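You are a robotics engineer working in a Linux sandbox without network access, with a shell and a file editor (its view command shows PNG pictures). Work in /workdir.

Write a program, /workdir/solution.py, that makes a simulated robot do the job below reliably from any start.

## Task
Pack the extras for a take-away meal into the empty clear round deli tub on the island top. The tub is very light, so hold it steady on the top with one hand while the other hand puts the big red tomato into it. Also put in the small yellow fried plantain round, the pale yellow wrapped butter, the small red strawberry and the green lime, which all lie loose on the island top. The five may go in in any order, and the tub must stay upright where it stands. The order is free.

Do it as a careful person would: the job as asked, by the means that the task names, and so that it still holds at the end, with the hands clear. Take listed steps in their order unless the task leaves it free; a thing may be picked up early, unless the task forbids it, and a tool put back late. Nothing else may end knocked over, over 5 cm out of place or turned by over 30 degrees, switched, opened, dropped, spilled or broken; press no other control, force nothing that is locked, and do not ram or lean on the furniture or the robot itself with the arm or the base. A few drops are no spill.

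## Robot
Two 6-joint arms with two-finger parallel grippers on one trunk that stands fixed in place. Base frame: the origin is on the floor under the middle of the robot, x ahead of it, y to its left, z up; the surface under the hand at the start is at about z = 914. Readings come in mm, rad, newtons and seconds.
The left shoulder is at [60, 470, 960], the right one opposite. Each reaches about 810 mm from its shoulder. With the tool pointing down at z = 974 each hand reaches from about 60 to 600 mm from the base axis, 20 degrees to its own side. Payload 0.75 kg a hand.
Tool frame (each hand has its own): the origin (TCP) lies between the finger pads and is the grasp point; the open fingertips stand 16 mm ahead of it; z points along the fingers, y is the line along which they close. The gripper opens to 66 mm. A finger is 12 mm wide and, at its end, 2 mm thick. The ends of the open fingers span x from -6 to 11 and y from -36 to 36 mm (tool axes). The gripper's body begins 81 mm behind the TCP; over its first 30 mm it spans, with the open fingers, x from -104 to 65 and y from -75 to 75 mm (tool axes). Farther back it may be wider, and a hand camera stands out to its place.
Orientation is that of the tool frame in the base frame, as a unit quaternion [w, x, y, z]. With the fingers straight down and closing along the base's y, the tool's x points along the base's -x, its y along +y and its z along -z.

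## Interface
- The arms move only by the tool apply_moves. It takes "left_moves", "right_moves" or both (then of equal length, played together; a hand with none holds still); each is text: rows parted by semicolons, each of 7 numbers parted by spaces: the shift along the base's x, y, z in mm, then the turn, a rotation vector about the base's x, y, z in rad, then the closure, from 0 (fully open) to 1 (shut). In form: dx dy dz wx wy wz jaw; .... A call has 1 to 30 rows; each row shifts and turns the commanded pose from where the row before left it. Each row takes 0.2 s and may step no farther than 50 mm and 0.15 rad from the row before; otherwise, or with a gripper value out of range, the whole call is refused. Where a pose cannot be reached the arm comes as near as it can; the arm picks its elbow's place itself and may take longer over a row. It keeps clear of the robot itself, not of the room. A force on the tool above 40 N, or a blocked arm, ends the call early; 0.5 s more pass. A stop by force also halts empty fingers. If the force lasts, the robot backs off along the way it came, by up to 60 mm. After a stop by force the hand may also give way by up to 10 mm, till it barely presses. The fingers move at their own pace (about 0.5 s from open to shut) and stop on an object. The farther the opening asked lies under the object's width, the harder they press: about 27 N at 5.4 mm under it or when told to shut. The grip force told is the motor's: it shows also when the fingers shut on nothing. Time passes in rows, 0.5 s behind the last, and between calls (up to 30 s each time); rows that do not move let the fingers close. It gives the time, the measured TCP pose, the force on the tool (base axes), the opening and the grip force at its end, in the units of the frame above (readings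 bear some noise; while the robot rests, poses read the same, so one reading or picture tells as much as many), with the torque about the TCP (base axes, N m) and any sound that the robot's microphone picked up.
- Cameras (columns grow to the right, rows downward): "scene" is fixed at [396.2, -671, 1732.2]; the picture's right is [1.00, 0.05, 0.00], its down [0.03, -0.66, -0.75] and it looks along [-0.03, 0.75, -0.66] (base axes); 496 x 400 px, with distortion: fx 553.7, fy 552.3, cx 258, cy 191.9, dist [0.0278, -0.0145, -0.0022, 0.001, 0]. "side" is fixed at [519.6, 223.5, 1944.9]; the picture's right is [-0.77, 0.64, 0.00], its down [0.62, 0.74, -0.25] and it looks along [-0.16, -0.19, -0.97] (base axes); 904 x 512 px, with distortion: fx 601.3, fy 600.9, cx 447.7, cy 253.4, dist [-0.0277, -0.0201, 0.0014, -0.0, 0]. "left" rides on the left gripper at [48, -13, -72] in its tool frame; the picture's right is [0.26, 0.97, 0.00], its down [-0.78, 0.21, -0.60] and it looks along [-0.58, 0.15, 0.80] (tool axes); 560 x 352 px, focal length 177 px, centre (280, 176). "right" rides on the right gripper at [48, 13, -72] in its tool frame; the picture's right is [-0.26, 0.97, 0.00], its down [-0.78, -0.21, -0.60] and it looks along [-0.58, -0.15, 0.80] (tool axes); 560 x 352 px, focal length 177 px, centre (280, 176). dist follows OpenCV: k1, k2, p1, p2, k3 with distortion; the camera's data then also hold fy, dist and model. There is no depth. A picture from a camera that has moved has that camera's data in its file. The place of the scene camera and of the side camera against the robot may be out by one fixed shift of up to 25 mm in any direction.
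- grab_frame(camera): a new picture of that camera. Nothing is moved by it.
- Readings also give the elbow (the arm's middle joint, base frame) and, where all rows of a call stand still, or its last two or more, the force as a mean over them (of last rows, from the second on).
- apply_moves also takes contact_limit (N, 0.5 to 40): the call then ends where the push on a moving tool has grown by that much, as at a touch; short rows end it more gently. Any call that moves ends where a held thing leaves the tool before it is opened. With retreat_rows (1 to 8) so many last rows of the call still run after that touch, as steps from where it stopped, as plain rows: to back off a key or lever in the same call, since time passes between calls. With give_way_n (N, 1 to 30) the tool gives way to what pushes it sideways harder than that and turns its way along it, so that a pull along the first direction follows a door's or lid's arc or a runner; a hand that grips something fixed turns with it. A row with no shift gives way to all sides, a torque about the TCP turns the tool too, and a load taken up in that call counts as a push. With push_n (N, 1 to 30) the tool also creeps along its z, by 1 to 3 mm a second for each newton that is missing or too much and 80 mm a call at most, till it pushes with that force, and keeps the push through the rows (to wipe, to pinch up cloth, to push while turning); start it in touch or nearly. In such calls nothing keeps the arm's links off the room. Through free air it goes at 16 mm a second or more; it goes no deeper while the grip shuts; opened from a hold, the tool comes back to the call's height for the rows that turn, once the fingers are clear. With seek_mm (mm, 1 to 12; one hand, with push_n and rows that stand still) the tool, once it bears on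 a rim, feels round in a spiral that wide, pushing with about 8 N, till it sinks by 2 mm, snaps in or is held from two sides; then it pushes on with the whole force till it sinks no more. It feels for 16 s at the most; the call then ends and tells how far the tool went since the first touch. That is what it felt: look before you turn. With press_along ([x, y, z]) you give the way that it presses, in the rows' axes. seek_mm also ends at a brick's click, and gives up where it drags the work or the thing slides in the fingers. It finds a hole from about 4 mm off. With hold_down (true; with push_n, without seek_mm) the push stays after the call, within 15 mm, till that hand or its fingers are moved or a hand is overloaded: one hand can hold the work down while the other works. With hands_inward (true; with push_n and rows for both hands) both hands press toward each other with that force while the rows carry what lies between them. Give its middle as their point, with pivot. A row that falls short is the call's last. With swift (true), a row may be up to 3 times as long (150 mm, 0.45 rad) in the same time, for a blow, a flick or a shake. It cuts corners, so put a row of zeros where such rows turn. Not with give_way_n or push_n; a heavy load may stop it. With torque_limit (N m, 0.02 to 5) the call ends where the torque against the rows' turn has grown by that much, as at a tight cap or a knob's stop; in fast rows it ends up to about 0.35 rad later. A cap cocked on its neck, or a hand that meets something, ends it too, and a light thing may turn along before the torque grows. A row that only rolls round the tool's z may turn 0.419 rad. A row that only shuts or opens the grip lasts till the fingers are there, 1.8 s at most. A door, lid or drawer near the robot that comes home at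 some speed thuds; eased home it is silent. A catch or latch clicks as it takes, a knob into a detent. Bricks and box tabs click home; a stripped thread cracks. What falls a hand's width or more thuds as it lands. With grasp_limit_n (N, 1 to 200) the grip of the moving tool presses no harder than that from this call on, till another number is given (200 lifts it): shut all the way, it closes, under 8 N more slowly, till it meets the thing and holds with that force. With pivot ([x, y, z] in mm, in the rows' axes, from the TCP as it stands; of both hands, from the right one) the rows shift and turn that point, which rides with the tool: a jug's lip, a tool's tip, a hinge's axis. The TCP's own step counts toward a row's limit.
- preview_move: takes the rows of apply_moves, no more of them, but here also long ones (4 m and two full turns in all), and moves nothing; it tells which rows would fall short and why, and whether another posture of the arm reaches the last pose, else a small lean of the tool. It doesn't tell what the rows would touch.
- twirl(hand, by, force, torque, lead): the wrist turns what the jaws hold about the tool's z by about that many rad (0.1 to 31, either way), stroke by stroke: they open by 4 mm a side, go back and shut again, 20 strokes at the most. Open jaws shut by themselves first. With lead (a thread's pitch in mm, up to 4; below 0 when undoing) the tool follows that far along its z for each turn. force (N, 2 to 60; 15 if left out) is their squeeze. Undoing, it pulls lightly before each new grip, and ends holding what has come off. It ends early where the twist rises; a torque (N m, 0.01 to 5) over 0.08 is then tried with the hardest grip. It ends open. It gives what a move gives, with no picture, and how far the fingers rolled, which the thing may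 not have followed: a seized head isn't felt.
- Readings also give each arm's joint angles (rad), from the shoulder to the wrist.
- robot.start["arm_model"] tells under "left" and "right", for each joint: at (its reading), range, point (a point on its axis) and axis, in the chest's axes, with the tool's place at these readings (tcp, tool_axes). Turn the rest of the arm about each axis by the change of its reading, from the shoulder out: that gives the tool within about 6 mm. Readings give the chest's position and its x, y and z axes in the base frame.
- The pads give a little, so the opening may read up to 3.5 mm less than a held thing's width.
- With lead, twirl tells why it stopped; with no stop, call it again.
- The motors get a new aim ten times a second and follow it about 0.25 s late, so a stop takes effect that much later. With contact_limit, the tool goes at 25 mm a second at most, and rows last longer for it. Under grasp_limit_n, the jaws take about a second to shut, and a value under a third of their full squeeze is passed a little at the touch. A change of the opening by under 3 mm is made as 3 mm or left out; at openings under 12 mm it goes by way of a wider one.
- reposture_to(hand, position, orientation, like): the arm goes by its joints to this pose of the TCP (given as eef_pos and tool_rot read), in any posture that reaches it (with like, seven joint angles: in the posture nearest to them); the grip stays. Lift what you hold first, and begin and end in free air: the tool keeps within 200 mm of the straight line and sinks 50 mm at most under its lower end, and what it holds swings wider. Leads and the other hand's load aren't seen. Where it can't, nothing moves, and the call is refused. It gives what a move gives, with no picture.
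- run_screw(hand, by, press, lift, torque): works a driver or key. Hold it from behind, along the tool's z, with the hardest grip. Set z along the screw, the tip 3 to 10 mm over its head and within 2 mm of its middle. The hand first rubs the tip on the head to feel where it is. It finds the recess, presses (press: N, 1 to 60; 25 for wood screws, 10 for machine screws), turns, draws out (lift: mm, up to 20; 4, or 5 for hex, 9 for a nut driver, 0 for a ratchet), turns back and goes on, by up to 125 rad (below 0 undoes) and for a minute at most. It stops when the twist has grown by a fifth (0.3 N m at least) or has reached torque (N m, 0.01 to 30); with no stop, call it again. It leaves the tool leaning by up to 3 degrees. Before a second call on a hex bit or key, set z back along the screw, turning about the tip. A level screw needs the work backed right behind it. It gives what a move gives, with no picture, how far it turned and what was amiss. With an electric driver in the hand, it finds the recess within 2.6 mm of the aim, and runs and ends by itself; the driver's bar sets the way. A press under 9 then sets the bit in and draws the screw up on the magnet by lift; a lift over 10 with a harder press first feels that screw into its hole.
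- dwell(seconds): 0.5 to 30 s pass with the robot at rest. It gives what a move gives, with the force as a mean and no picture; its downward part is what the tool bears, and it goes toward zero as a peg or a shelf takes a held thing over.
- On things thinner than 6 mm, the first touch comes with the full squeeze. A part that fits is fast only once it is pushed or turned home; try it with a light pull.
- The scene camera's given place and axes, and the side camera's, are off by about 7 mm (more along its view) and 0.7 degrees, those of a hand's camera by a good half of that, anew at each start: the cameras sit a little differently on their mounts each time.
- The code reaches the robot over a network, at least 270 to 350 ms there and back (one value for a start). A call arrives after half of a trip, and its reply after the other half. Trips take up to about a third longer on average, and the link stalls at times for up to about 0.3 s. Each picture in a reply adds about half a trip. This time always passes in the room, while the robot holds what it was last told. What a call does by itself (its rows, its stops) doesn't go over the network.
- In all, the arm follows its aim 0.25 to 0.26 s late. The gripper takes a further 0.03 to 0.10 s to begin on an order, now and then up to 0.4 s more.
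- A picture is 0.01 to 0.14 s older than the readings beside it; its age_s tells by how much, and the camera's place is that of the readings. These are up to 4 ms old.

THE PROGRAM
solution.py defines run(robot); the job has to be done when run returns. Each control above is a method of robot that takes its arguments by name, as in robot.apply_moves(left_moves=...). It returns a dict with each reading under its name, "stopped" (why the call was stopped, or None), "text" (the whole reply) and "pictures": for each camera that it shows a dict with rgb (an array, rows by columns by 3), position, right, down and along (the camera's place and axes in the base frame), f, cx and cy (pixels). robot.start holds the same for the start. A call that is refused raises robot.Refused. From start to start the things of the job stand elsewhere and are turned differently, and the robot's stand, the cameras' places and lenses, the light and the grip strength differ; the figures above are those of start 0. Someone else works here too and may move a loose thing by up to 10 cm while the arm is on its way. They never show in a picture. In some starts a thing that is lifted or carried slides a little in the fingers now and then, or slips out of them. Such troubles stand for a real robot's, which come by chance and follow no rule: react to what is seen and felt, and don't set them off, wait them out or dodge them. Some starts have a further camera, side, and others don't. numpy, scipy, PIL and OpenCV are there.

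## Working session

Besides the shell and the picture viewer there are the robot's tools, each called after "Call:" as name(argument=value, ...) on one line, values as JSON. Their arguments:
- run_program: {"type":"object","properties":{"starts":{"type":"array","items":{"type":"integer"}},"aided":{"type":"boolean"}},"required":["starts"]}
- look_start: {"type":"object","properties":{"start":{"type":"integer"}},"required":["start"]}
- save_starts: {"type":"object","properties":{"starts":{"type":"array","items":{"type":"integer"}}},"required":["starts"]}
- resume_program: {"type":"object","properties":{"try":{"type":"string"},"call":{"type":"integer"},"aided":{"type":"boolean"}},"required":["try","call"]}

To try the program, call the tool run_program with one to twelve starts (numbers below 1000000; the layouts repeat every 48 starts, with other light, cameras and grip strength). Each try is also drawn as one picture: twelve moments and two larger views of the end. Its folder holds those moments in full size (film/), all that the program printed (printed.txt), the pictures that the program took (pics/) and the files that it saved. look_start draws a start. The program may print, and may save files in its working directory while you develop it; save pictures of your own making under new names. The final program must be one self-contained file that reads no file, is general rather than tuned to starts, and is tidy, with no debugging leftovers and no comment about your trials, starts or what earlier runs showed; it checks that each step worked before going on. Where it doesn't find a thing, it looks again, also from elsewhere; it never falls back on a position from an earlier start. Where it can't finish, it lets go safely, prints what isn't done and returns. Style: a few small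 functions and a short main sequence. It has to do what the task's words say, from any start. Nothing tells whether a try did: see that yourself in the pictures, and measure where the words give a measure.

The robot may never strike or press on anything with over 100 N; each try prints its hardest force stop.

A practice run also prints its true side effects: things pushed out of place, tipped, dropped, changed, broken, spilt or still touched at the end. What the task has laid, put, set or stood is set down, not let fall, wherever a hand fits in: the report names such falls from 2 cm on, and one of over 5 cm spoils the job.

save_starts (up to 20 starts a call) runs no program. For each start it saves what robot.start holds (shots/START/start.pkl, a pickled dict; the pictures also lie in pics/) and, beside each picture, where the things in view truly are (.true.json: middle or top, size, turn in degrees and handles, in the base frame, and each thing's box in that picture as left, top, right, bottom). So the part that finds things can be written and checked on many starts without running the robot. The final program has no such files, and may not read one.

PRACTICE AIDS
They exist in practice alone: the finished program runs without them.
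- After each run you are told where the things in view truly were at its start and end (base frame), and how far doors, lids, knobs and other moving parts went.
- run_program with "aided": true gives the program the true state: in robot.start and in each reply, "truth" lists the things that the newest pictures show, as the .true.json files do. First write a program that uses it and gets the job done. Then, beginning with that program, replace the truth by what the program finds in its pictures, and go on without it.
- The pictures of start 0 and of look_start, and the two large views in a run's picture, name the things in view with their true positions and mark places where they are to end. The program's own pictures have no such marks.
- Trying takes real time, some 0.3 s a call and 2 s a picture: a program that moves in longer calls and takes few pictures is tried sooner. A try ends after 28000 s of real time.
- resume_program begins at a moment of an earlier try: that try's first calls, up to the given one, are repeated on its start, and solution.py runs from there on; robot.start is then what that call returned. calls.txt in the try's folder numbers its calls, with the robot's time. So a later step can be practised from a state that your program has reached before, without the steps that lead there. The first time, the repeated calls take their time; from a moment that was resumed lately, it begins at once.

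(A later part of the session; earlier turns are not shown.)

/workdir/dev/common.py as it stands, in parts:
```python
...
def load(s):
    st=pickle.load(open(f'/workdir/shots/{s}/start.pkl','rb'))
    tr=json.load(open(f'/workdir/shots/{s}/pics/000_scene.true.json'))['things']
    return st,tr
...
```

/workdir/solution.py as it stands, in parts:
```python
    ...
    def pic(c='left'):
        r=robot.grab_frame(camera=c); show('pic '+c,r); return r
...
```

Call:
run_program(starts=[0], aided=true)

```text
start 0: the program ran to its end; ended at 49 s after 46 calls; force stops 0; side effects: none; picture: runs/005_start0/film.png
truly, at the start (base frame, mm): empty deli tub middle [529.0, 170.0, 953.0], turned 136.0 degrees; tomato middle [384.0, 342.0, 938.0], turned 67.0 degrees; fried plantain round middle [392.0, 190.0, 928.0], turned -23.0 degrees; wrapped butter middle [456.0, 34.0, 945.0], turned 88.0 degrees; hulled strawberry middle [407.0, -147.0, 927.0], turned -29.0 degrees; lime middle [509.0, -140.0, 933.0], turned -121.0 degrees; lid middle [598.0, -475.0, 1032.0], turned 180.0 degrees; yogurt tub middle [598.0, -475.0, 974.0], turned 180.0 degrees; empty blue sachet middle [510.0, -665.0, 925.0], turned -150.0 degrees; lid middle [683.0, -393.0, 1113.0], turned -170.0 degrees; vacuum flask lid middle [684.0, -558.0, 1071.0], turned 155.0 degrees; folded salmon slice middle [517.0, -771.0, 981.0], turned 85.0 degrees; oil bottle middle [683.0, -393.0, 1016.0], turned -170.0 degrees; vacuum flask middle [685.0, -555.0, 989.0], turned 155.0 degrees; folded salmon slice middle [523.0, -788.0, 965.0], turned 116.0 degrees; folded salmon slice middle [441.0, -841.0, 981.0], turned 164.0 degrees
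truly, at the end (base frame, mm): empty deli tub middle [529.0, 170.0, 953.0], turned 136.0 degrees; tomato middle [384.0, 342.0, 938.0], turned 67.0 degrees; fried plantain round middle [392.0, 190.0, 928.0], turned -23.0 degrees; wrapped butter middle [456.0, 34.0, 945.0], turned 88.0 degrees; hulled strawberry middle [407.0, -147.0, 927.0], turned -29.0 degrees; lime middle [509.0, -140.0, 933.0], turned -121.0 degrees; lid middle [598.0, -475.0, 1032.0], turned 180.0 degrees; lunch box drawer middle [473.0, 35.0, 768.0], slid to 0.0 (shut 0.0, open 298.0); yogurt tub middle [598.0, -475.0, 974.0], turned 180.0 degrees; empty blue sachet middle [510.0, -665.0, 925.0], turned -150.0 degrees; kitchen scale tare button middle [644.0, 455.0, 933.0], slid to -0.0 (shut 0.0, open 2.0); lid middle [683.0, -393.0, 1113.0], turned -170.0 degrees; vacuum flask lid middle [684.0, -558.0, 1071.0], turned 155.0 degrees; folded salmon slice middle [517.0, -771.0, 981.0], turned 85.0 degrees; oil bottle middle [683.0, -393.0, 1016.0], turned -170.0 degrees; vacuum flask middle [685.0, -555.0, 989.0], turned 155.0 degrees
truly, parts that move: kitchen scale tare button slides from 0 (shut) to 2 (open) mm: -0 at the start, -0 to -0 on the way, -0 at the end; lunch box drawer slides from 0 (shut) to 298 (open) mm: 0 at the start, 0 to 0 on the way, 0 at the end
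.003] [-26.1, 17.2, -13.4] 66.0 0.0 None []
mv (2, 0, 0) (0, 0, 0) 25.0 [491.3, 178.4, 1035.8] [-0.003, 0.001, 1.0, 0.003] [-25.2, 15.8, -13.5] 66.0 0.1 None []
mv (-2, 0, 0) (0, 0, 0) 26.1 [491.4, 178.4, 1035.9] [-0.003, 0.001, 1.0, 0.003] [-12.5, 8.6, -5.6] 66.0 0.1 None []
mv (-2, 0, 0) (0, 0, 0) 27.2 [490.5, 177.3, 1030.4] [-0.008, 0.001, 1.0, 0.006] [17.7, -10.5, 10.1] 66.0 0.0 None []
mv (-2, 0, 0) (0, 0, 0) 28.2 [488.9, 177.2, 1023.8] [-0.014, 0.001, 1.0, 0.01] [25.6, -15.7, 10.6] 66.0 0.1 None []
mv (-2, 0, 0) (0, 0, 0) 29.3 [487.6, 177.4, 1019.3] [-0.017, 0.001, 1.0, 0.012] [29.8, -20.5, 10.9] 66.0 0.0 None []
mv (0, 2, 0) (0, 0, 0) 30.4 [486.5, 178.3, 1019.3] [-0.017, 0.001, 1.0, 0.012] [29.1, -20.4, 11.3] 66.0 0.1 None []
mv (0, 2, 0) (0, 0, 0) 31.4 [486.0, 179.3, 1018.9] [-0.017, 0.001, 1.0, 0.012] [29.1, -21.3, 11.1] 66.0 0.0 None []
mv (0, 2, 0) (0, 0, 0) 32.5 [485.4, 180.8, 1019.3] [-0.017, 0.0, 1.0, 0.012] [28.5, -20.2, 9.7] 66.0 0.1 None []
mv (0, 2, 0) (0, 0, 0) 33.6 [485.4, 183.4, 1018.9] [-0.017, 0.0, 1.0, 0.012] [27.9, -19.9, 10.6] 66.0 0.0 None []
mv (0, 0, 2) (0, 0, 0) 34.7 [485.2, 184.3, 1021.4] [-0.017, 0.0, 1.0, 0.011] [-9.7, 5.3, -10.7] 66.0 0.1 None []
mv (0, 0, 2) (0, 0, 0) 35.8 [485.0, 185.1, 1023.9] [-0.017, 0.0, 1.0, 0.011] [-10.0, 5.5, -11.5] 66.0 0.0 None []
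mv (0, 0, 2) (0, 0, 0) 37.0 [485.2, 185.4, 1030.0] [-0.013, 0.0, 1.0, 0.01] [-13.7, 8.6, -11.2] 66.0 0.1 None []
mv (0, 0, 2) (0, 0, 0) 38.1 [484.8, 185.7, 1032.4] [-0.013, 0.0, 1.0, 0.01] [-13.0, 8.9, -11.6] 66.0 0.0 None []
mv (0, 0, -2) (0, 0, 0) 39.2 [485.2, 185.4, 1035.1] [-0.01, 0.0, 1.0, 0.008] [12.1, -9.2, 7.3] 66.0 0.1 None []
mv (0, 0, -2) (0, 0, 0) 40.2 [486.0, 184.9, 1032.5] [-0.01, 0.0, 1.0, 0.008] [20.0, -13.8, 10.5] 66.0 0.0 None []
mv (0, 0, -2) (0, 0, 0) 41.4 [485.8, 185.0, 1028.8] [-0.012, 0.0, 1.0, 0.009] [22.3, -14.8, 10.7] 66.0 0.1 None []
mv (0, 0, -2) (0, 0, 0) 42.4 [485.8, 185.1, 1023.5] [-0.015, 0.0, 1.0, 0.01] [24.8, -17.2, 9.9] 66.0 0.1 None []
mv (-100, 0, 0) (0, -0.6, 0) 44.4 [386.2, 187.4, 1029.7] [0.284, 0.0, 0.959, 0.011] [10.3, -13.8, 4.1] 66.0 0.1 None []
pic left None None None None None None None ['left']
pic scene None None None None None None None ['scene']
mv (0, 0, 0) (0, -0.6, 0) 47.4 [385.5, 185.9, 1041.9] [0.56, -0.002, 0.829, -0.002] [2.6, -1.0, 6.8] 66.0 0.1 None []
pic left None None None None None None None ['left']
pic scene None None None None None None None ['scene']
pic side None None None None None None None ['side']
```

```bash
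cd /workdir; ls runs/*; d=$(ls -d runs/* | tail -1); cat $d/printed.txt | cut -c1-400 | tail -n +28; cat $d/calls.txt | cut -c1-200 | head
```

```text
runs/004_start0:
calls.txt
film
film.png
pics
printed.txt
solution.py

runs/005_start0:
calls.txt
film
film.png
log.pkl
pics
printed.txt
solution.py
taken
dict_keys(['stopped', 'text', 'taken', 'truth', 'pictures'])
{'stopped': None, 'text': 'left hand would fall short: row 1 (row 1: joint 5 at its end (1 is at the shoulder); short by 475.0 mm and 0.0 rad; no clear posture reaches the last pose from here)', 'left hand would fall short': 'row 1 (row 1: joint 5 at its end (1 is at the shoulder); short by 475.0 mm and 0.0 rad; no clear posture reaches the last pose from here)', 'truth': [{'name': 'empty deli tub
mv (0, 0, 0) (0, 0, 0) 2.9 [280.4, 217.0, 1179.4] [-0.004, 0.0, 1.0, 0.004] [-2.2, 1.4, -3.3] 66.0 0.0 None []
mv (100, 0, -60) (0, 0, 0) 4.8 [376.5, 219.0, 1119.4] [-0.008, 0.001, 1.0, 0.007] [-15.6, 11.8, -10.9] 66.0 0.0 None []
pic left None None None None None None None ['left']
mv (0, 0, 0) (0, 0, 0) 6.7 [378.1, 218.5, 1119.7] [-0.006, 0.001, 1.0, 0.005] [-11.0, 7.2, -5.9] 66.0 0.1 None []
mv (60, -40, -40) (0, 0, 0) 8.6 [437.3, 179.4, 1078.2] [-0.004, 0.0, 1.0, 0.004] [-22.4, 15.8, -15.1] 66.0 0.1 None []
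pic left None None None None None None None ['left']
mv (60, 0, 0) (0, 0, 0) 10.8 [483.4, 179.8, 1075.7] [-0.007, 0.0, 1.0, 0.005] [-9.8, 5.5, -3.0] 66.0 0.0 None []
pic left None None None None None None None ['left']
mv (0, 0, -40) (0, 0, 0) 13.1 [488.4, 176.3, 1022.2] [-0.014, 0.001, 1.0, 0.011] [29.6, -20.8, 10.9] 66.0 0.1 None []
pic left None None None None None None None ['left']
pic scene None None None None None None None ['scene']
pic side None None None None None None None ['side']
mv (0, 0, 0) (0, 0, 0) 17.1 [486.5, 177.6, 1020.7] [-0.017, 0.0, 1.0, 0.012] [-3.4, 1.8, -8.2] 33.0 0.0 None []
pic left None None None None None None None ['left']
mv (0, 0, 0) (0, 0, 0) 19.6 [486.7, 177.3, 1019.8] [-0.016, 0.0, 1.0, 0.011] [23.1, -15.0, 7.2] 0.0 22.0 None []
pic left None None None None None None None ['left']
mv (2, 0, 0) (0, 0, 0) 21.8 [486.5, 177.5, 1023.9] [-0.015, 0.001, 1.0, 0.01] [9.1, -6.7, 2.6] 66.0 0.1 None []
mv (2, 0, 0) (0, 0, 0) 22.9 [488.4, 177.5, 1029.4] [-0.009, 0.001, 1.0, 0.006] [-20.6, 13.4, -12.3] 66.0 0.1 None []
mv (2, 0, 0) (0, 0, 0) 23.9 [489.1, 177.8, 1034.5] [-0.005, 0.001, 1.0, 0.003] [-26.1, 17.2, -13.4] 66.0 0.0 None []
mv (2, 0, 0) (0, 0, 0) 25.0 [491.3, 178.4, 1035.8] [-0.003, 0.001, 1.0, 0.003] [-25.2, 15.8, -13.5] 66.0 0.1 None []
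mv (-2, 0, 0) (0, 0, 0) 26.1 [491.4, 178.4, 1035.9] [-0.003, 0.001, 1.0, 0.003] [-12.5, 8.6, -5.6] 66.0 0.1 None []
mv (-2, 0, 0) (0, 0, 0) 27.2 [490.5, 177.3, 1030.4] [-0.008, 0.001, 1.0, 0.006] [17.7, -10.5, 10.1] 66.0 0.0 None []
mv (-2, 0, 0) (0, 0, 0) 28.2 [488.9, 177.2, 1023.8] [-0.014, 0.001, 1.0, 0.01] [25.6, -15.7, 10.6] 66.0 0.1 None []
mv (-2, 0, 0) (0, 0, 0) 29.3 [487.6, 177.4, 1019.3] [-0.017, 0.001, 1.0, 0.012] [29.8, -20.5, 10.9] 66.0 0.0 None []
mv (0, 2, 0) (0, 0, 0) 30.4 [486.5, 178.3, 1019.3] [-0.017, 0.001, 1.0, 0.012] [29.1, -20.4, 11.3] 66.0 0.1 None []
mv (0, 2, 0) (0, 0, 0) 31.4 [486.0, 179.3, 1018.9] [-0.017, 0.001, 1.0, 0.012] [29.1, -21.3, 11.1] 66.0 0.0 None []
mv (0, 2, 0) (0, 0, 0) 32.5 [485.4, 180.8, 1019.3] [-0.017, 0.0, 1.0, 0.012] [28.5, -20.2, 9.7] 66.0 0.1 None []
mv (0, 2, 0) (0, 0, 0) 33.6 [485.4, 183.4, 1018.9] [-0.017, 0.0, 1.0, 0.012] [27.9, -19.9, 10.6] 66.0 0.0 None []
mv (0, 0, 2) (0, 0, 0) 34.7 [485.2, 184.3, 1021.4] [-0.017, 0.0, 1.0, 0.011] [-9.7, 5.3, -10.7] 66.0 0.1 None []
mv (0, 0, 2) (0, 0, 0) 35.8 [485.0, 185.1, 1023.9] [-0.017, 0.0, 1.0, 0.011] [-10.0, 5.5, -11.5] 66.0 0.0 None []
mv (0, 0, 2) (0, 0, 0) 37.0 [485.2, 185.4, 1030.0] [-0.013, 0.0, 1.0, 0.01] [-13.7, 8.6, -11.2] 66.0 0.1 None []
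mv (0, 0, 2) (0, 0, 0) 38.1 [484.8, 185.7, 1032.4] [-0.013, 0.0, 1.0, 0.01] [-13.0, 8.9, -11.6] 66.0 0.0 None []
mv (0, 0, -2) (0, 0, 0) 39.2 [485.2, 185.4, 1035.1] [-0.01, 0.0, 1.0, 0.008] [12.1, -9.2, 7.3] 66.0 0.1 None []
mv (0, 0, -2) (0, 0, 0) 40.2 [486.0, 184.9, 1032.5] [-0.01, 0.0, 1.0, 0.008] [20.0, -13.8, 10.5] 66.0 0.0 None []
mv (0, 0, -2) (0, 0, 0) 41.4 [485.8, 185.0, 1028.8] [-0.012, 0.0, 1.0, 0.009] [22.3, -14.8, 10.7] 66.0 0.1 None []
mv (0, 0, -2) (0, 0, 0) 42.4 [485.8, 185.1, 1023.5] [-0.015, 0.0, 1.0, 0.01] [24.8, -17.2, 9.9] 66.0 0.1 None []
mv (-100, 0, 0) (0, -0.6, 0) 44.4 [386.2, 187.4, 1029.7] [0.284, 0.0, 0.959, 0.011] [10.3, -13.8, 4.1] 66.0 0.1 None []
pic left None None None None None None None ['left']
pic scene None None None None None None None ['scene']
mv (0, 0, 0) (0, -0.6, 0) 47.4 [385.5, 185.9, 1041.9] [0.56, -0.002, 0.829, -0.002] [2.6, -1.0, 6.8] 66.0 0.1 None []
pic left None None None None None None None ['left']
pic scene None None None None None None None ['scene']
pic side None None None None None None None ['side']
1 0.9 s apply_moves
2 1.3 s grab_frame
3 1.9 s preview_move
4 2.9 s apply_moves
5 4.8 s apply_moves
6 5.2 s grab_frame
7 6.7 s apply_moves
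8 8.6 s apply_moves
9 9.0 s grab_frame
10 10.8 s apply_moves
```

```bash
cd /workdir; ls runs/005_start0/pics runs/005_start0/taken runs/005_start0/film | head -80; cat > dev/v.py <<'E'
import pickle,cv2,numpy as np
log=pickle.load(open('/workdir/runs/005_start0/log.pkl','rb'))
ims=[r['pictures']['left']['rgb'][:,:,::-1] for t,r in log if 'left' in r.get('pictures',{})][1:]
while len(ims)%3: ims.append(ims[0]*0)
cv2.imwrite('/tmp/m.png',np.vstack([np.hstack(ims[i:i+3]) for i in range(0,len(ims),3)]))
ims=[cv2.resize(r['pictures'][c]['rgb'][:,:,::-1],(904,512) if c=='side' else (635,512)) for t,r in log for c in ('scene','side') if c in r.get('pictures',{})]
cv2.imwrite('/tmp/m2.png',np.vstack([np.hstack(ims[2:4]),np.hstack(ims[5:7])]))
print([r.get('taken') for t,r in log if 'taken' in r][:2])
E
python3 dev/v.py
```

```text
runs/005_start0/film:
00_0s.png
01_5s.png
02_11s.png
03_14s.png
04_20s.png
05_25s.png
06_30s.png
07_36s.png
08_41s.png
09_45s.png
10_48s.png
11_49s.png

runs/005_start0/pics:
000_left.json
000_left.png
000_right.json
000_right.png
000_scene.json
000_scene.png
000_side.json
000_side.png
002_left.json
002_left.png
006_left.json
006_left.png
010_left.json
010_left.png
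013_left.json
013_left.png
015_left.json
015_left.png
016_scene.json
016_scene.png
017_side.json
017_side.png
019_left.json
019_left.png
022_left.json
022_left.png
048_left.json
048_left.png
049_scene.json
049_scene.png
051_left.json
051_left.png
052_scene.json
052_scene.png
053_side.json
053_side.png
['', '']ls: cannot access 'runs/005_start0/taken': No such file or directory
```

View /tmp/m.png

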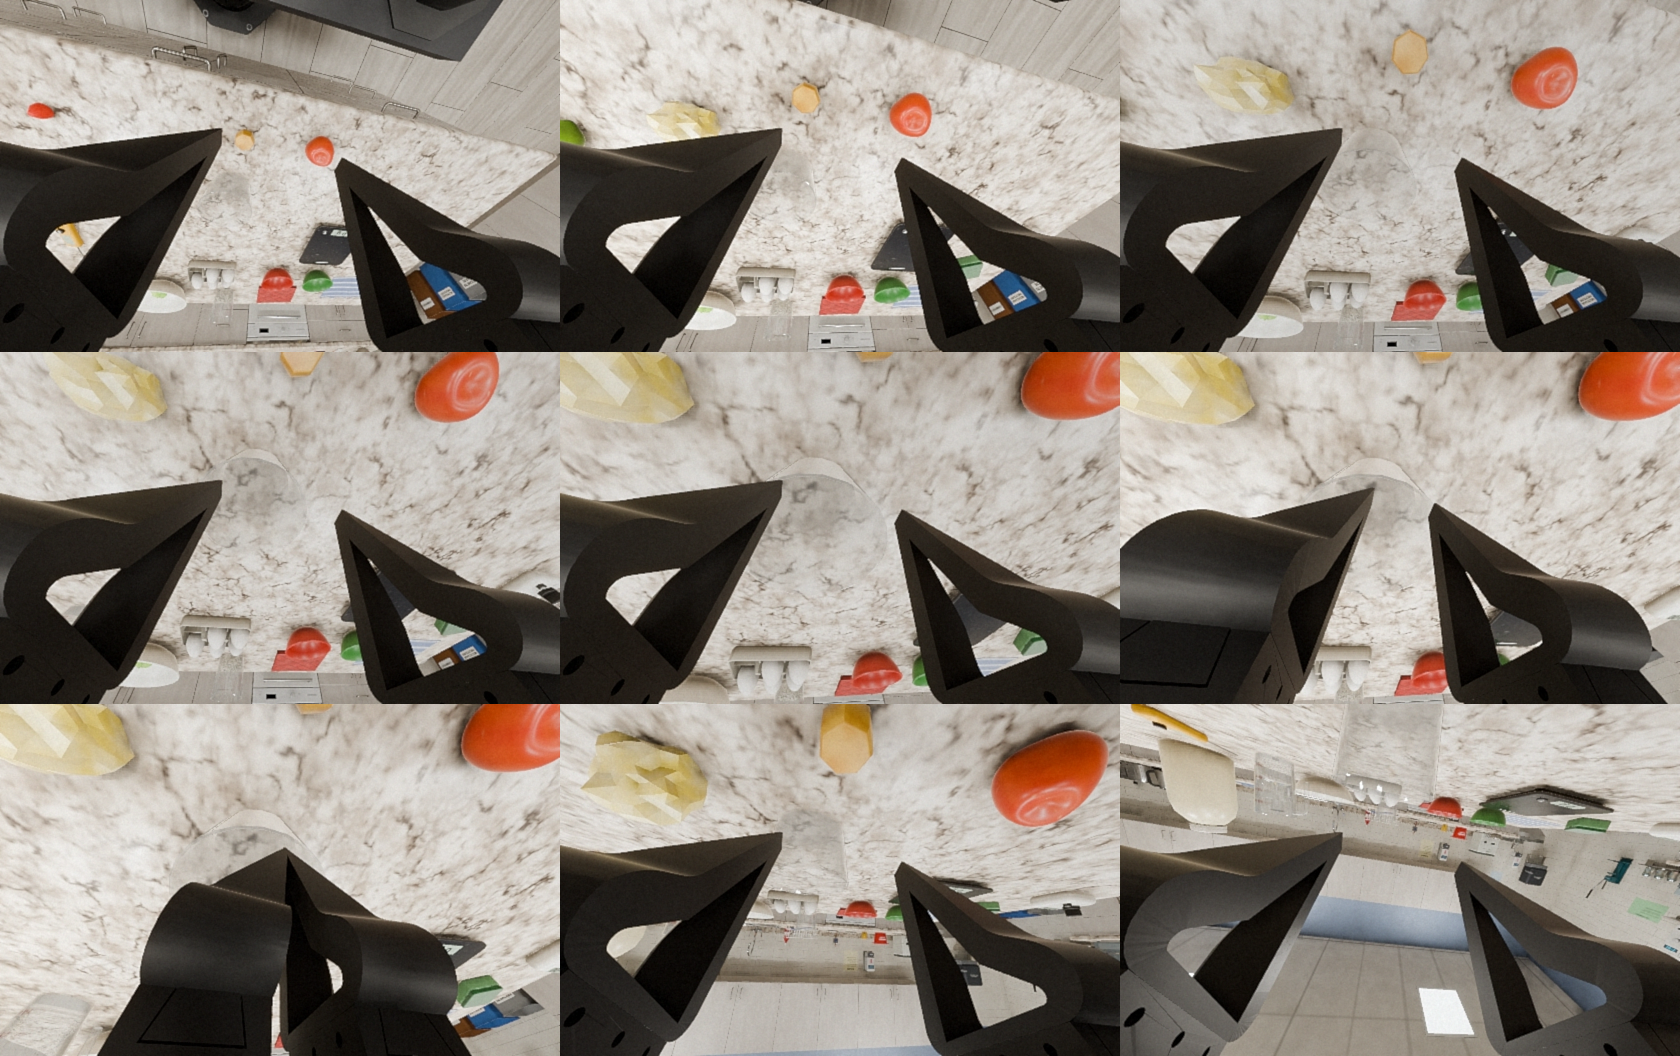

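View /tmp/m2.png

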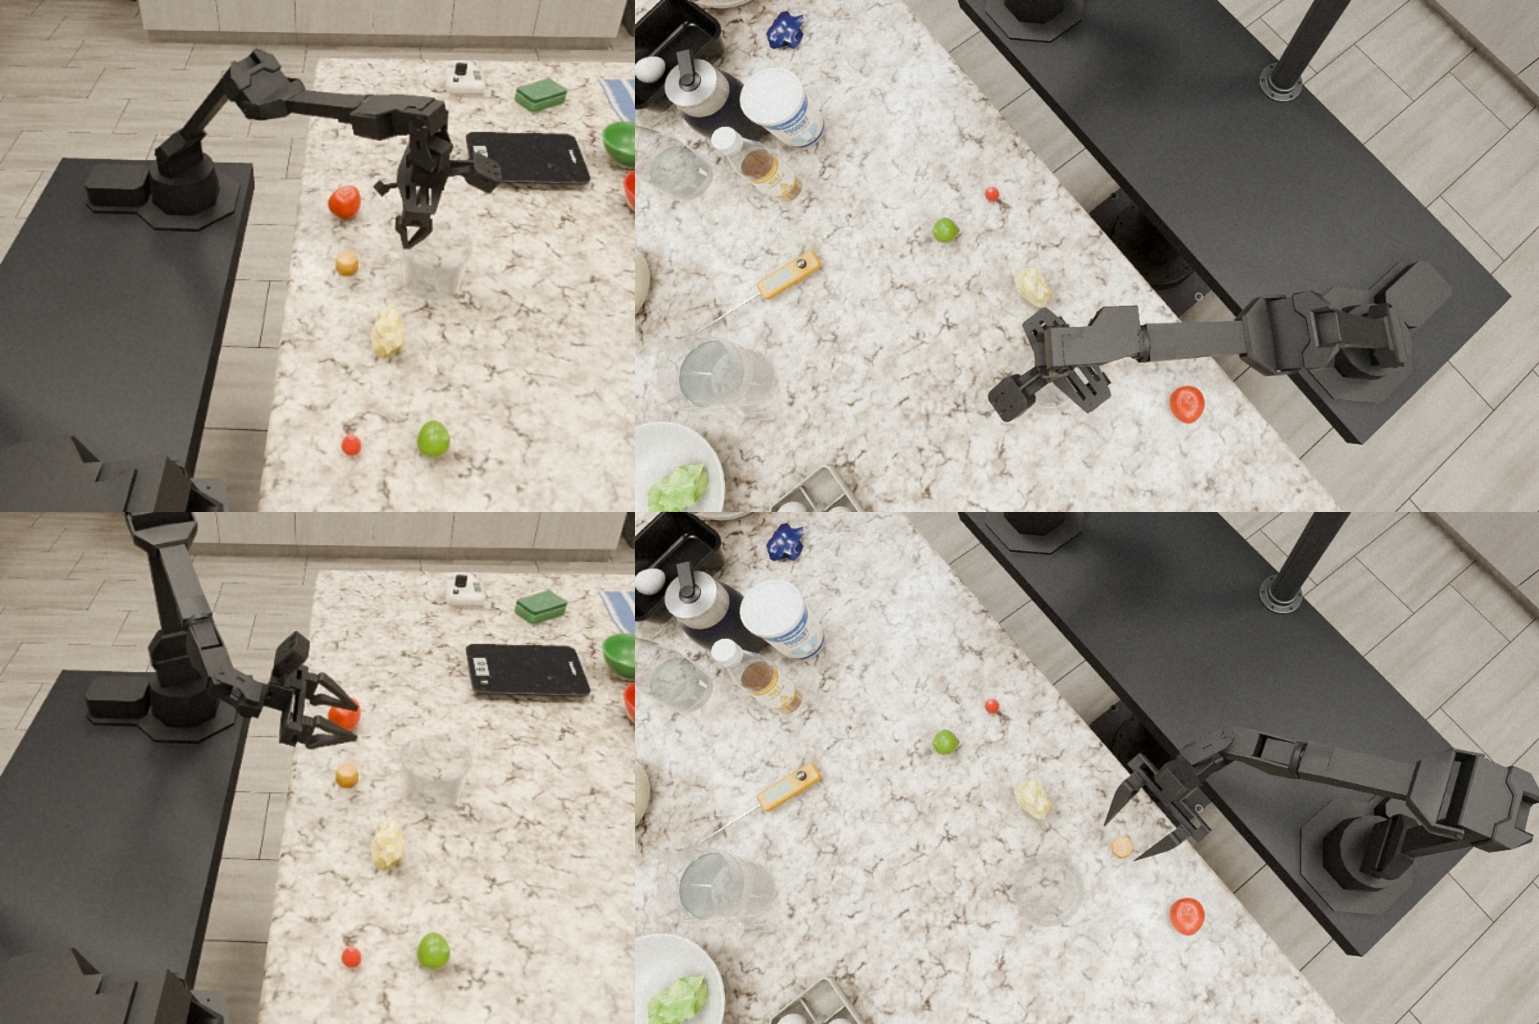

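```bash
cd /workdir/dev; python3 -c "import mujoco" ; pip list 2>/dev/null | head -30; cat > vis.py <<'E'
import numpy as np, cv2
from scipy.spatial.transform import Rotation as Rot
from scipy.optimize import least_squares
TOP=914.0
X0,Y0,NX,NY=150,-650,750,1300   # map: rows are x, columns are y
GRID=np.array([[0,1,X0],[1,0,Y0],[0,0,1.]])
def turn(v): return Rot.from_rotvec(v).as_matrix()
class View:
    def __init__(s,pic):
        s.K=np.array([[pic['f'],0,pic['cx']],[0,pic.get('fy',pic['f']),pic['cy']],[0,0,1.]])
        s.K[:2,2]-=0.5
        s.rgb=np.ascontiguousarray(pic['rgb'])
        if 'dist' in pic: s.rgb=cv2.undistort(s.rgb,s.K,np.asarray(pic['dist'],float))
        s.R=Rot.from_matrix(np.c_[pic['right'],pic['down'],pic['along']]).as_matrix()
        s.p=np.array(pic['position'],float)
        s.R0,s.p0=s.R.copy(),s.p.copy()
        lab=cv2.cvtColor(cv2.GaussianBlur(s.rgb,(0,0),1.0),cv2.COLOR_RGB2LAB).astype(np.float32)
        bright=lab[...,0]>np.percentile(lab[...,0],60)
        white=np.median(lab[bright],0)
        s.lab=lab; s.white=white
        chroma=np.hypot(lab[...,1]-white[1],lab[...,2]-white[2])
        dark=cv2.morphologyEx((lab[...,0]<0.5*white[0]).astype(np.uint8),cv2.MORPH_OPEN,np.ones((5,5),np.uint8))
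        col=cv2.morphologyEx((chroma>14).astype(np.uint8),cv2.MORPH_OPEN,np.ones((3,3),np.uint8))
        s.bare=1-cv2.dilate(dark|col,np.ones((7,7),np.uint8))
        s.grey=np.log(s.rgb.astype(np.float32).mean(2)+8)
    def pix(s,P):
        c=(np.asarray(P)-s.p)@s.R@s.K.T
        return c[...,:2]/np.maximum(c[...,2:],1e-6)
    def rays(s,uv):
        d=np.c_[uv,np.ones(len(uv))]@np.linalg.inv(s.K).T@s.R.T
        return d/np.linalg.norm(d,axis=1)[:,None]
    def ground(s,uv,z=TOP):
        d=s.rays(uv); return s.p+d*((z-s.p[2])/d[:,2:])
    def flat(s,step=1):
        gx,gy=np.meshgrid(X0+np.arange(0,NX,step,dtype=np.float32),Y0+np.arange(0,NY,step,dtype=np.float32),indexing='ij')
        H=s.K@s.R.T@np.array([[1,0,-s.p[0]],[0,1,-s.p[1]],[0,0,TOP-s.p[2]]])@GRID@np.diag([step,step,1])
        size=(NY//step,NX//step)
        g=cv2.warpPerspective(s.grey,H,size,flags=cv2.INTER_LINEAR|cv2.WARP_INVERSE_MAP)
        m=cv2.warpPerspective(s.bare,H,size,flags=cv2.INTER_NEAREST|cv2.WARP_INVERSE_MAP)
        depth=(gx-s.p[0])*s.R[0,2]+(gy-s.p[1])*s.R[1,2]+(TOP-s.p[2])*s.R[2,2]
        rng=np.sqrt((gx-s.p[0])**2+(gy-s.p[1])**2+(TOP-s.p[2])**2)
        grain=np.maximum(depth,1)**2/s.K[0,0]/(s.p[2]-TOP)   # mm per pixel, roughly, along the view
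        m=m*(depth>10)*(grain<4.5)*(rng<3.2*(s.p[2]-TOP))
        return g,m.astype(np.float32),grain.astype(np.float32)
def blur(g,m,sg): return cv2.GaussianBlur(g*m,(0,0),sg)/(cv2.GaussianBlur(m,(0,0),sg)+1e-4)
def veins(g,m,fine=1.2,coarse=6): return (blur(g,m,fine)-blur(g,m,coarse))*m
def match(a,ma,b,mb,half,reach,stride):
    out=[]
    cover=cv2.blur(ma,(2*half+1,)*2); coverb=cv2.blur(mb,(2*half+1,)*2)
    e=half+reach
    bp=cv2.copyMakeBorder(b,reach,reach,reach,reach,cv2.BORDER_CONSTANT)
    for i in range(half,a.shape[0]-half,stride):
        for j in range(half,a.shape[1]-half,stride):
            if cover[i,j]<0.8 or coverb[i,j]<0.3: continue
            c=cv2.matchTemplate(bp[i-half:i+half+2*reach+1,j-half:j+half+2*reach+1],a[i-half:i+half+1,j-half:j+half+1],cv2.TM_CCORR_NORMED)
            _,best,_,(u,v)=cv2.minMaxLoc(c)
            if best<0.55 or not(0<u<2*reach and 0<v<2*reach): continue
            du=(c[v,u+1]-c[v,u-1])/(2*(2*best-c[v,u+1]-c[v,u-1])+1e-9); dv=(c[v+1,u]-c[v-1,u])/(2*(2*best-c[v+1,u]-c[v-1,u])+1e-9)
            out.append((i,j,i+v+dv-reach,j+u+du-reach,best))
    return np.array(out).reshape(-1,5)
def world(ij,step=1): return np.c_[X0+ij[:,0]*step,Y0+ij[:,1]*step,np.full(len(ij),TOP)]
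def register(v,ref,mref,verbose=False):
    for step,half,reach,stride,tol in ((2,12,45,10,5.),(1,18,10,16,1.5),(1,16,4,14,1.)):
        g,m,_=v.flat(step)
        a=veins(g,m,max(1.2/step,0.9),6/step)
        b,mb=(ref,mref) if step==1 else (cv2.GaussianBlur(ref,(0,0),1.2)[::step,::step].copy(),mref[::step,::step].copy())
        M=match(a,m,b,mb,half,reach,stride)
        if len(M)<8: return None
        A,B=world(M[:,:2],step),world(M[:,2:4],step)
        H,inl=cv2.findHomography(A[:,:2],B[:,:2],cv2.RANSAC,tol)
        if H is None: return None
        inl=inl.ravel()>0
        uv,B=v.pix(A[inl]),B[inl]
        R,p=v.R.copy(),v.p.copy()
        def res(x):
            v.R,v.p=turn(x[:3])@R,p+x[3:]
            return np.r_[(v.ground(uv)-B)[:,:2].ravel(),x[:3]*5,x[3:]/50]
        sol=least_squares(res,np.zeros(6),loss='soft_l1',f_scale=0.5,x_scale=[.01]*3+[1]*3); r=res(sol.x)
        if verbose: print('  ',step,len(M),inl.sum(),'rms %.2f'%np.sqrt(np.mean(r**2)),'ncc %.2f'%M[inl,4].mean())
    return uv,B
E
cat > t1.py <<'E'
from vis import *
import pickle,time
log=pickle.load(open('/workdir/runs/005_start0/log.pkl','rb'))
st=log[0][1]
sc=View(st['pictures']['scene'])
g,m,_=sc.flat(); ref=veins(g,m)
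flats=[(g,m)]
for t,r in log:
    for c,p in r.get('pictures',{}).items():
        if c=='scene' or (c=='side' and t!='start'): continue
        v=View(p); t0=time.time()
        ok=register(v,ref,m,True)
        print(t,c,ok is not None,v.p0,np.round(v.p-v.p0,1),np.round(np.degrees(Rot.from_matrix(v.R@v.R0.T).as_rotvec()),2),round(time.time()-t0,2))
        if ok is not None: flats.append(v.flat()[:2])
ims=[]
for gg,mm in flats[:12]:
    mm2=mm*m
    d=blur(gg-g,mm2,2.0); d=d-blur(gg-g,mm2,60)
    ims.append((np.clip(128+d*700,0,255)*mm2).astype(np.uint8)[130:630,550:1050])
while len(ims)%4: ims.append(ims[0]*0)
cv2.imwrite('/tmp/m.png',np.vstack([np.hstack(ims[i:i+4]) for i in range(0,len(ims),4)]))
E
python3 t1.py
```

```text
   2 51 51 rms 0.92 ncc 0.77
   1 86 75 rms 0.22 ncc 0.92
   1 121 112 rms 0.17 ncc 0.92
start right True [ 253.  -457.6 1231.2] [-7.  -2.6  2.5] [ 1.32 -1.3   4.37] 0.25
   2 337 295 rms 0.86 ncc 0.81
   1 519 461 rms 0.36 ncc 0.87
   1 645 576 rms 0.34 ncc 0.88
start left True [ 231.6  203.8 1252. ] [-7.4 15.1  7. ] [ 2.92  0.32 -2.17] 0.63
   2 659 605 rms 0.52 ncc 0.88
   1 1047 991 rms 0.44 ncc 0.90
   1 1334 1255 rms 0.42 ncc 0.91
start side True [ 519.6  223.5 1944.9] [10.  22.7 10.1] [0.42 0.93 0.18] 1.04
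   2 337 292 rms 0.86 ncc 0.81
   1 517 458 rms 0.36 ncc 0.87
   1 646 578 rms 0.33 ncc 0.88
pic left left True [ 231.6  203.9 1252. ] [-7.5 15.1  7. ] [ 2.91  0.31 -2.18] 0.62
   2 336 327 rms 0.74 ncc 0.82
   1 565 555 rms 0.42 ncc 0.88
   1 755 710 rms 0.39 ncc 0.89
pic left left True [ 328.9  205.3 1192.5] [-6.1 15.   5.2] [ 2.75  0.63 -2.4 ] 0.57
   2 305 299 rms 0.75 ncc 0.81
   1 545 536 rms 0.41 ncc 0.88
   1 724 688 rms 0.39 ncc 0.89
pic left left True [ 389.1  165.9 1151.3] [-5.2 13.9  3.1] [ 2.76  0.63 -2.38] 0.55
   2 330 324 rms 0.69 ncc 0.84
   1 549 545 rms 0.41 ncc 0.89
   1 736 715 rms 0.41 ncc 0.90
pic left left True [ 435.2  166.6 1150.6] [-8.7 15.3  0.7] [ 2.52  0.82 -1.98] 0.62
   2 264 260 rms 0.85 ncc 0.81
   1 456 452 rms 0.39 ncc 0.89
   1 611 587 rms 0.39 ncc 0.90
pic left left True [ 440.3  162.8 1093.7] [-4.7 13.9  1.5] [ 2.68  0.72 -2.44] 0.5
   2 201 197 rms 0.90 ncc 0.80
   1 359 358 rms 0.39 ncc 0.88
   1 477 457 rms 0.38 ncc 0.89
pic left left True [ 439.5  163.2 1094.8] [-4.4 13.7  1.7] [ 2.68  0.76 -2.44] 0.43
   2 223 219 rms 0.89 ncc 0.78
   1 364 362 rms 0.29 ncc 0.89
   1 483 473 rms 0.29 ncc 0.90
pic left left True [ 440.1  163.1 1093.7] [-5.  13.5  1.6] [ 2.69  0.71 -2.54] 0.43
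   2 145 137 rms 1.19 ncc 0.73
   1 292 288 rms 0.33 ncc 0.87
   1 387 371 rms 0.31 ncc 0.88
pic left left True [ 304.9  174.  1063.4] [-3.4 16.2  0.5] [ 4.05 -0.47 -1.5 ] 0.36
   2 29 13 rms 2.02 ncc 0.68
   1 123 121 rms 0.30 ncc 0.85
   1 172 162 rms 0.30 ncc 0.86
pic left left True [ 299.2  173.5 1024.1] [ 1.  14.2  3.6] [ 3.63 -2.45  0.07] 0.23
```

View /tmp/m.png

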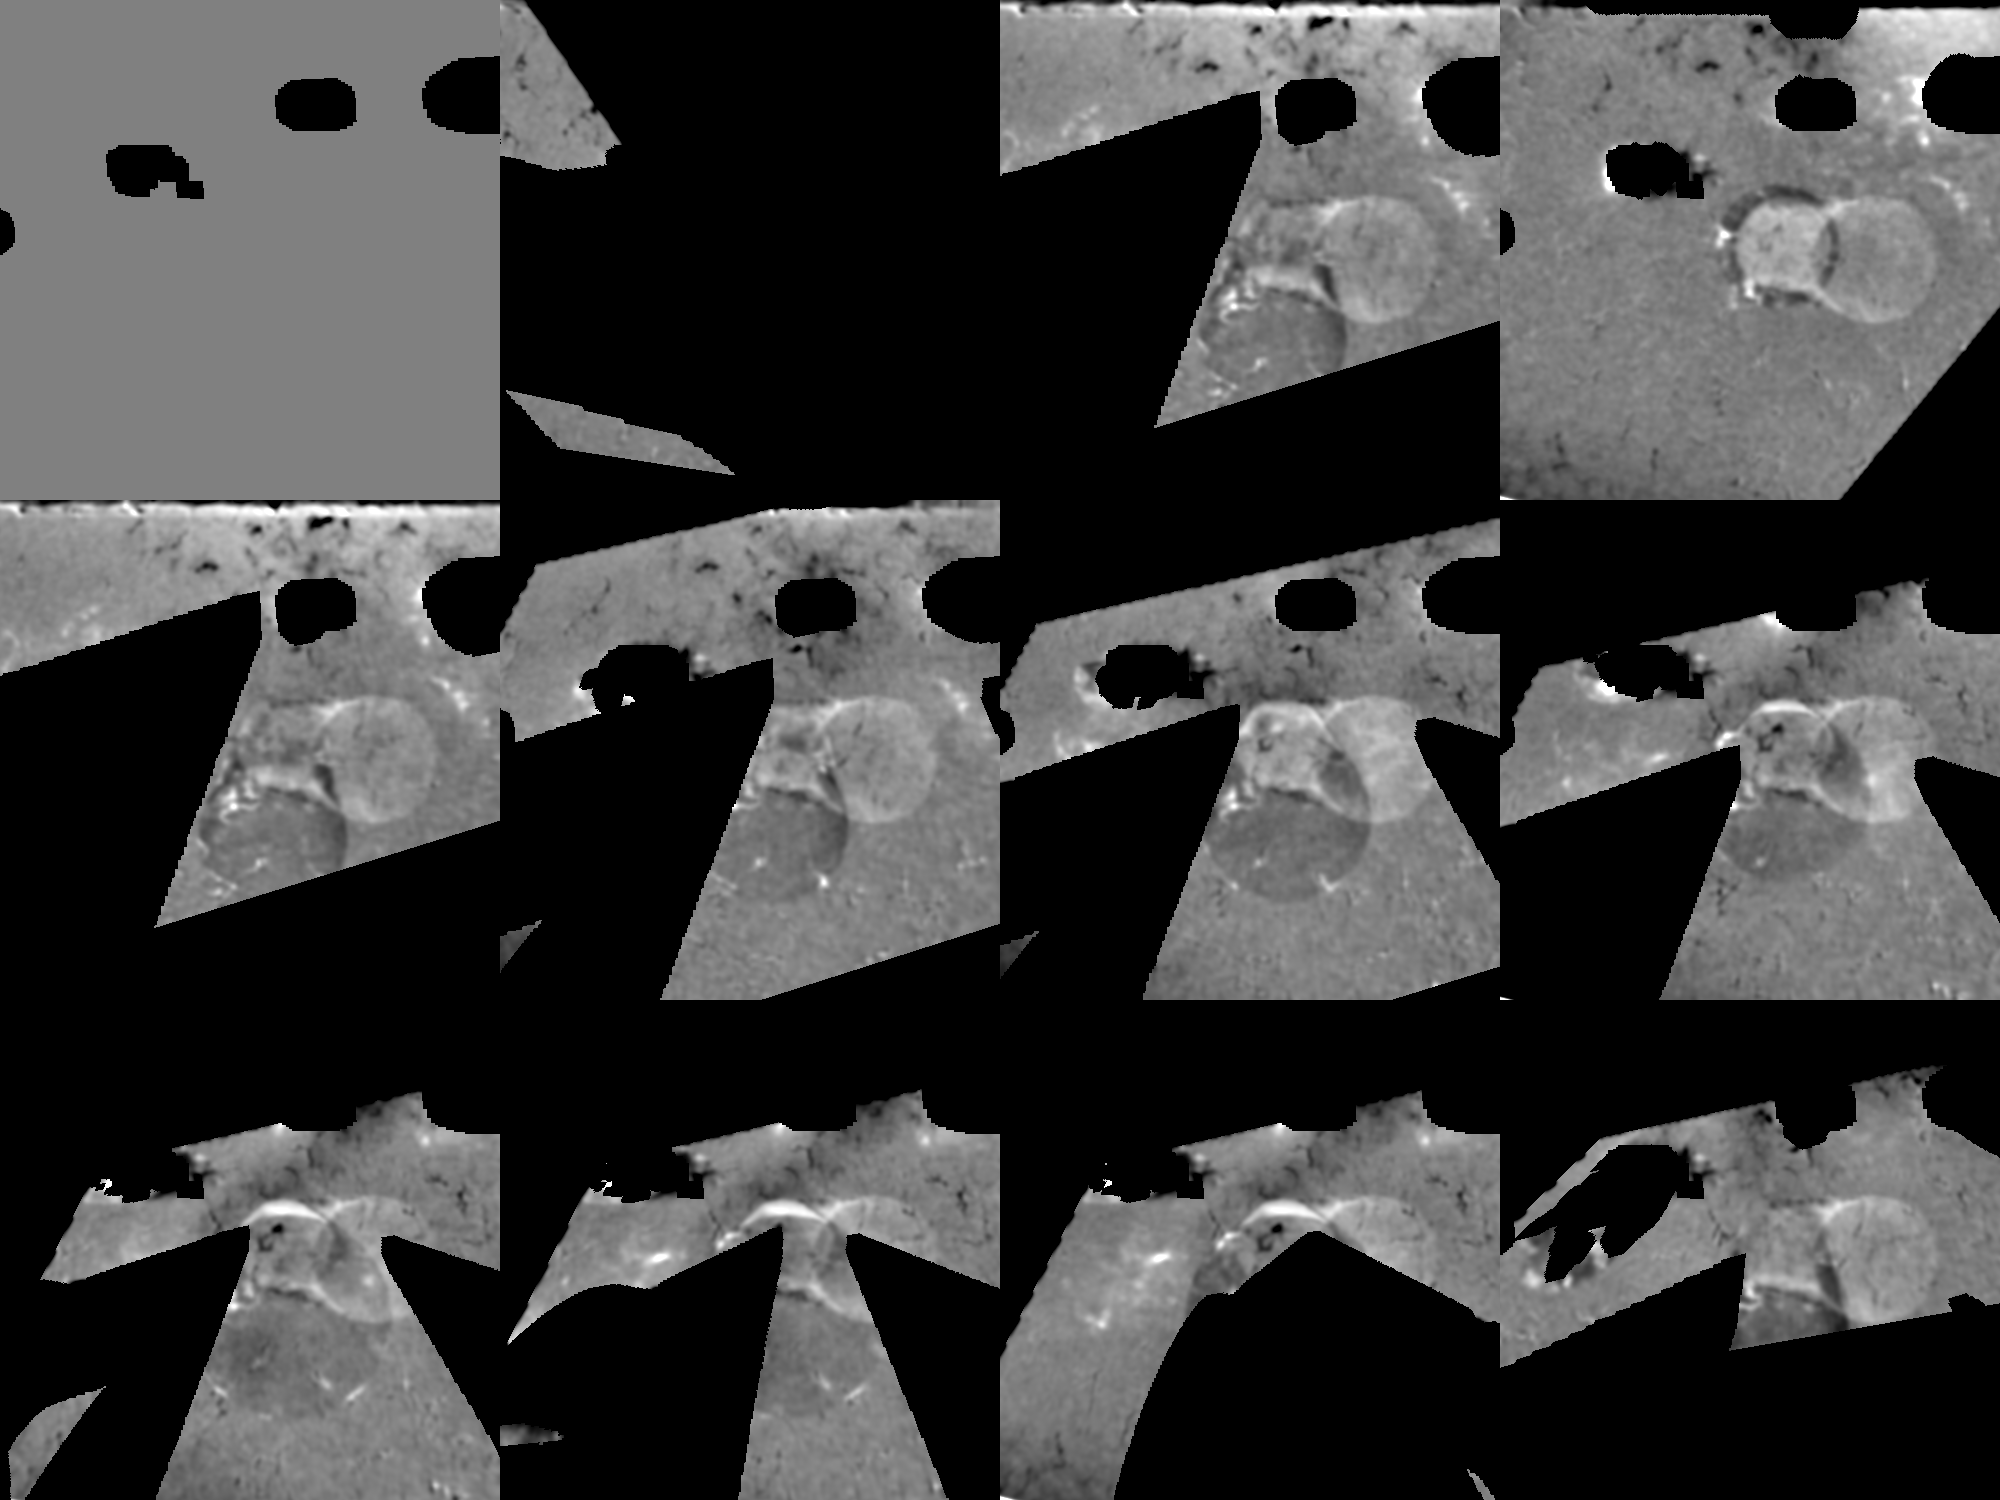

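```bash
cd /workdir/dev; cat > kin.py <<'E'
import numpy as np
from scipy.spatial.transform import Rotation as Rot
def turn(v): return Rot.from_rotvec(v).as_matrix()
def rotvec(R): return Rot.from_matrix(R).as_rotvec()
def quat(q): return Rot.from_quat(np.roll(q,-1)).as_matrix()
J=[0,1,3,4,5,6]
class Kin:
    def __init__(s,st,hand):
        m=st['arm_model'][hand]; c=np.array([0,0,960.])
        s.at=np.array(m['at'])[J]; s.pt=np.array(m['point'])[J]+c; s.ax=np.array(m['axis'])[J]; s.ax/=np.linalg.norm(s.ax,axis=1)[:,None]
        s.range=np.array(m['range'])[J]
        s.tcp=np.array(m['tcp'])+c; s.R=Rot.from_matrix(np.array(m['tool_axes']).T).as_matrix()
    def fk(s,q,jac=False):
        R,t=np.eye(3),np.zeros(3); A=[];P=[]
        for r,a,p in zip(turn(s.ax*(q-s.at)[:,None]),s.ax,s.pt):
            A.append(R@a);P.append(R@p+t)
            t=t+R@(p-r@p); R=R@r
        p=R@s.tcp+t
        if jac: return p,R@s.R,np.vstack([np.cross(A,p-np.array(P)).T,200*np.array(A).T])
        return p,R@s.R
    def ik(s,p,R,q):
        q=np.array(q,float)
        for _ in range(60):
            p1,R1,Jc=s.fk(q,True); e=np.r_[p-p1,200*rotvec(R@R1.T)]
            if np.abs(e).max()<0.01: break
            d=np.linalg.solve(Jc.T@Jc+4*np.eye(6),Jc.T@e); q+=d*min(1,0.3/np.abs(d).max())
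        return q,np.abs(e).max()
def tool(az,tilt,roll=0):
    """fingers lean by tilt toward the azimuth az; roll about the fingers"""
    return turn([0,0,az])@turn([0,-tilt,0])@np.diag([-1.,1,-1])@turn([0,0,roll])
E
cat > ../head.txt <<'E'
E
cat kin.py > ../solution.py; cat >> ../solution.py <<'E'
import pickle
def run(robot):
    rng=np.random.default_rng(0)
    st=robot.start; log=[('start',st)]
    H=('left','right')
    cmd={h:(np.array(st[h+'_eef_pos']),quat(st[h+'_tool_rot'])) for h in H}
    def go(T,speed=25,still=0):
        D={h:(T[h][0]-cmd[h][0],rotvec(T[h][1]@cmd[h][1].T)) for h in H}
        n=max(int(np.ceil(max(np.linalg.norm(d)/speed,np.linalg.norm(w)/0.12,1))) for d,w in D.values())
        rows={h+'_moves':';'.join([' '.join('%.5f'%(v/n) for v in (*d,*w))+' 0']*n+['0 0 0 0 0 0 0']*still) for h,(d,w) in D.items()}
        r=robot.apply_moves(**rows); cmd.update(T); log.append((dict(cmd),r))
        print(r['time_s'],r['stopped'],[ (np.round(r[h+'_eef_pos']-cmd[h][0],1),r[h+'_contact_force']) for h in H], [l for l in r['text'].split('\n') if 'short' in l])
    for k in range(14):
        T={}
        for h,sg in zip(H,(1,-1)):
            tilt=rng.uniform(0,0.6); az=-sg*rng.uniform(0.1,0.6); rr=rng.uniform(280,540)+200*np.sin(tilt)*0.8
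            p=np.array([60+rr*np.cos(az),sg*470+rr*np.sin(az),rng.uniform(1040,1090)])
            if h=='right': az=rng.uniform(0.6,0.75); p=np.array([60+rr*np.cos(az),sg*470+rr*np.sin(az),rng.uniform(1040,1090)])
            else: az=rng.uniform(-0.35,0.1); p=np.array([60+rr*np.cos(az),sg*470+rr*np.sin(az),rng.uniform(1040,1090)])
            T[h]=(p,tool(az,tilt,rng.uniform(-0.5,0.5)))
        go(T)
        if k%3==0:
            for d in (1,3):
                r=robot.dwell(seconds=d); log.append((dict(cmd),r)); print('dwell',[ (np.round(r[h+'_eef_pos']-cmd[h][0],1),r[h+'_contact_force']) for h in H])
        for sc in (15,4):
            go({h:(cmd[h][0]+rng.normal(0,sc/1.7,3),cmd[h][1]) for h in H},speed=8)
    pickle.dump(log,open('log.pkl','wb'))
E
```

```text
(no output)
```

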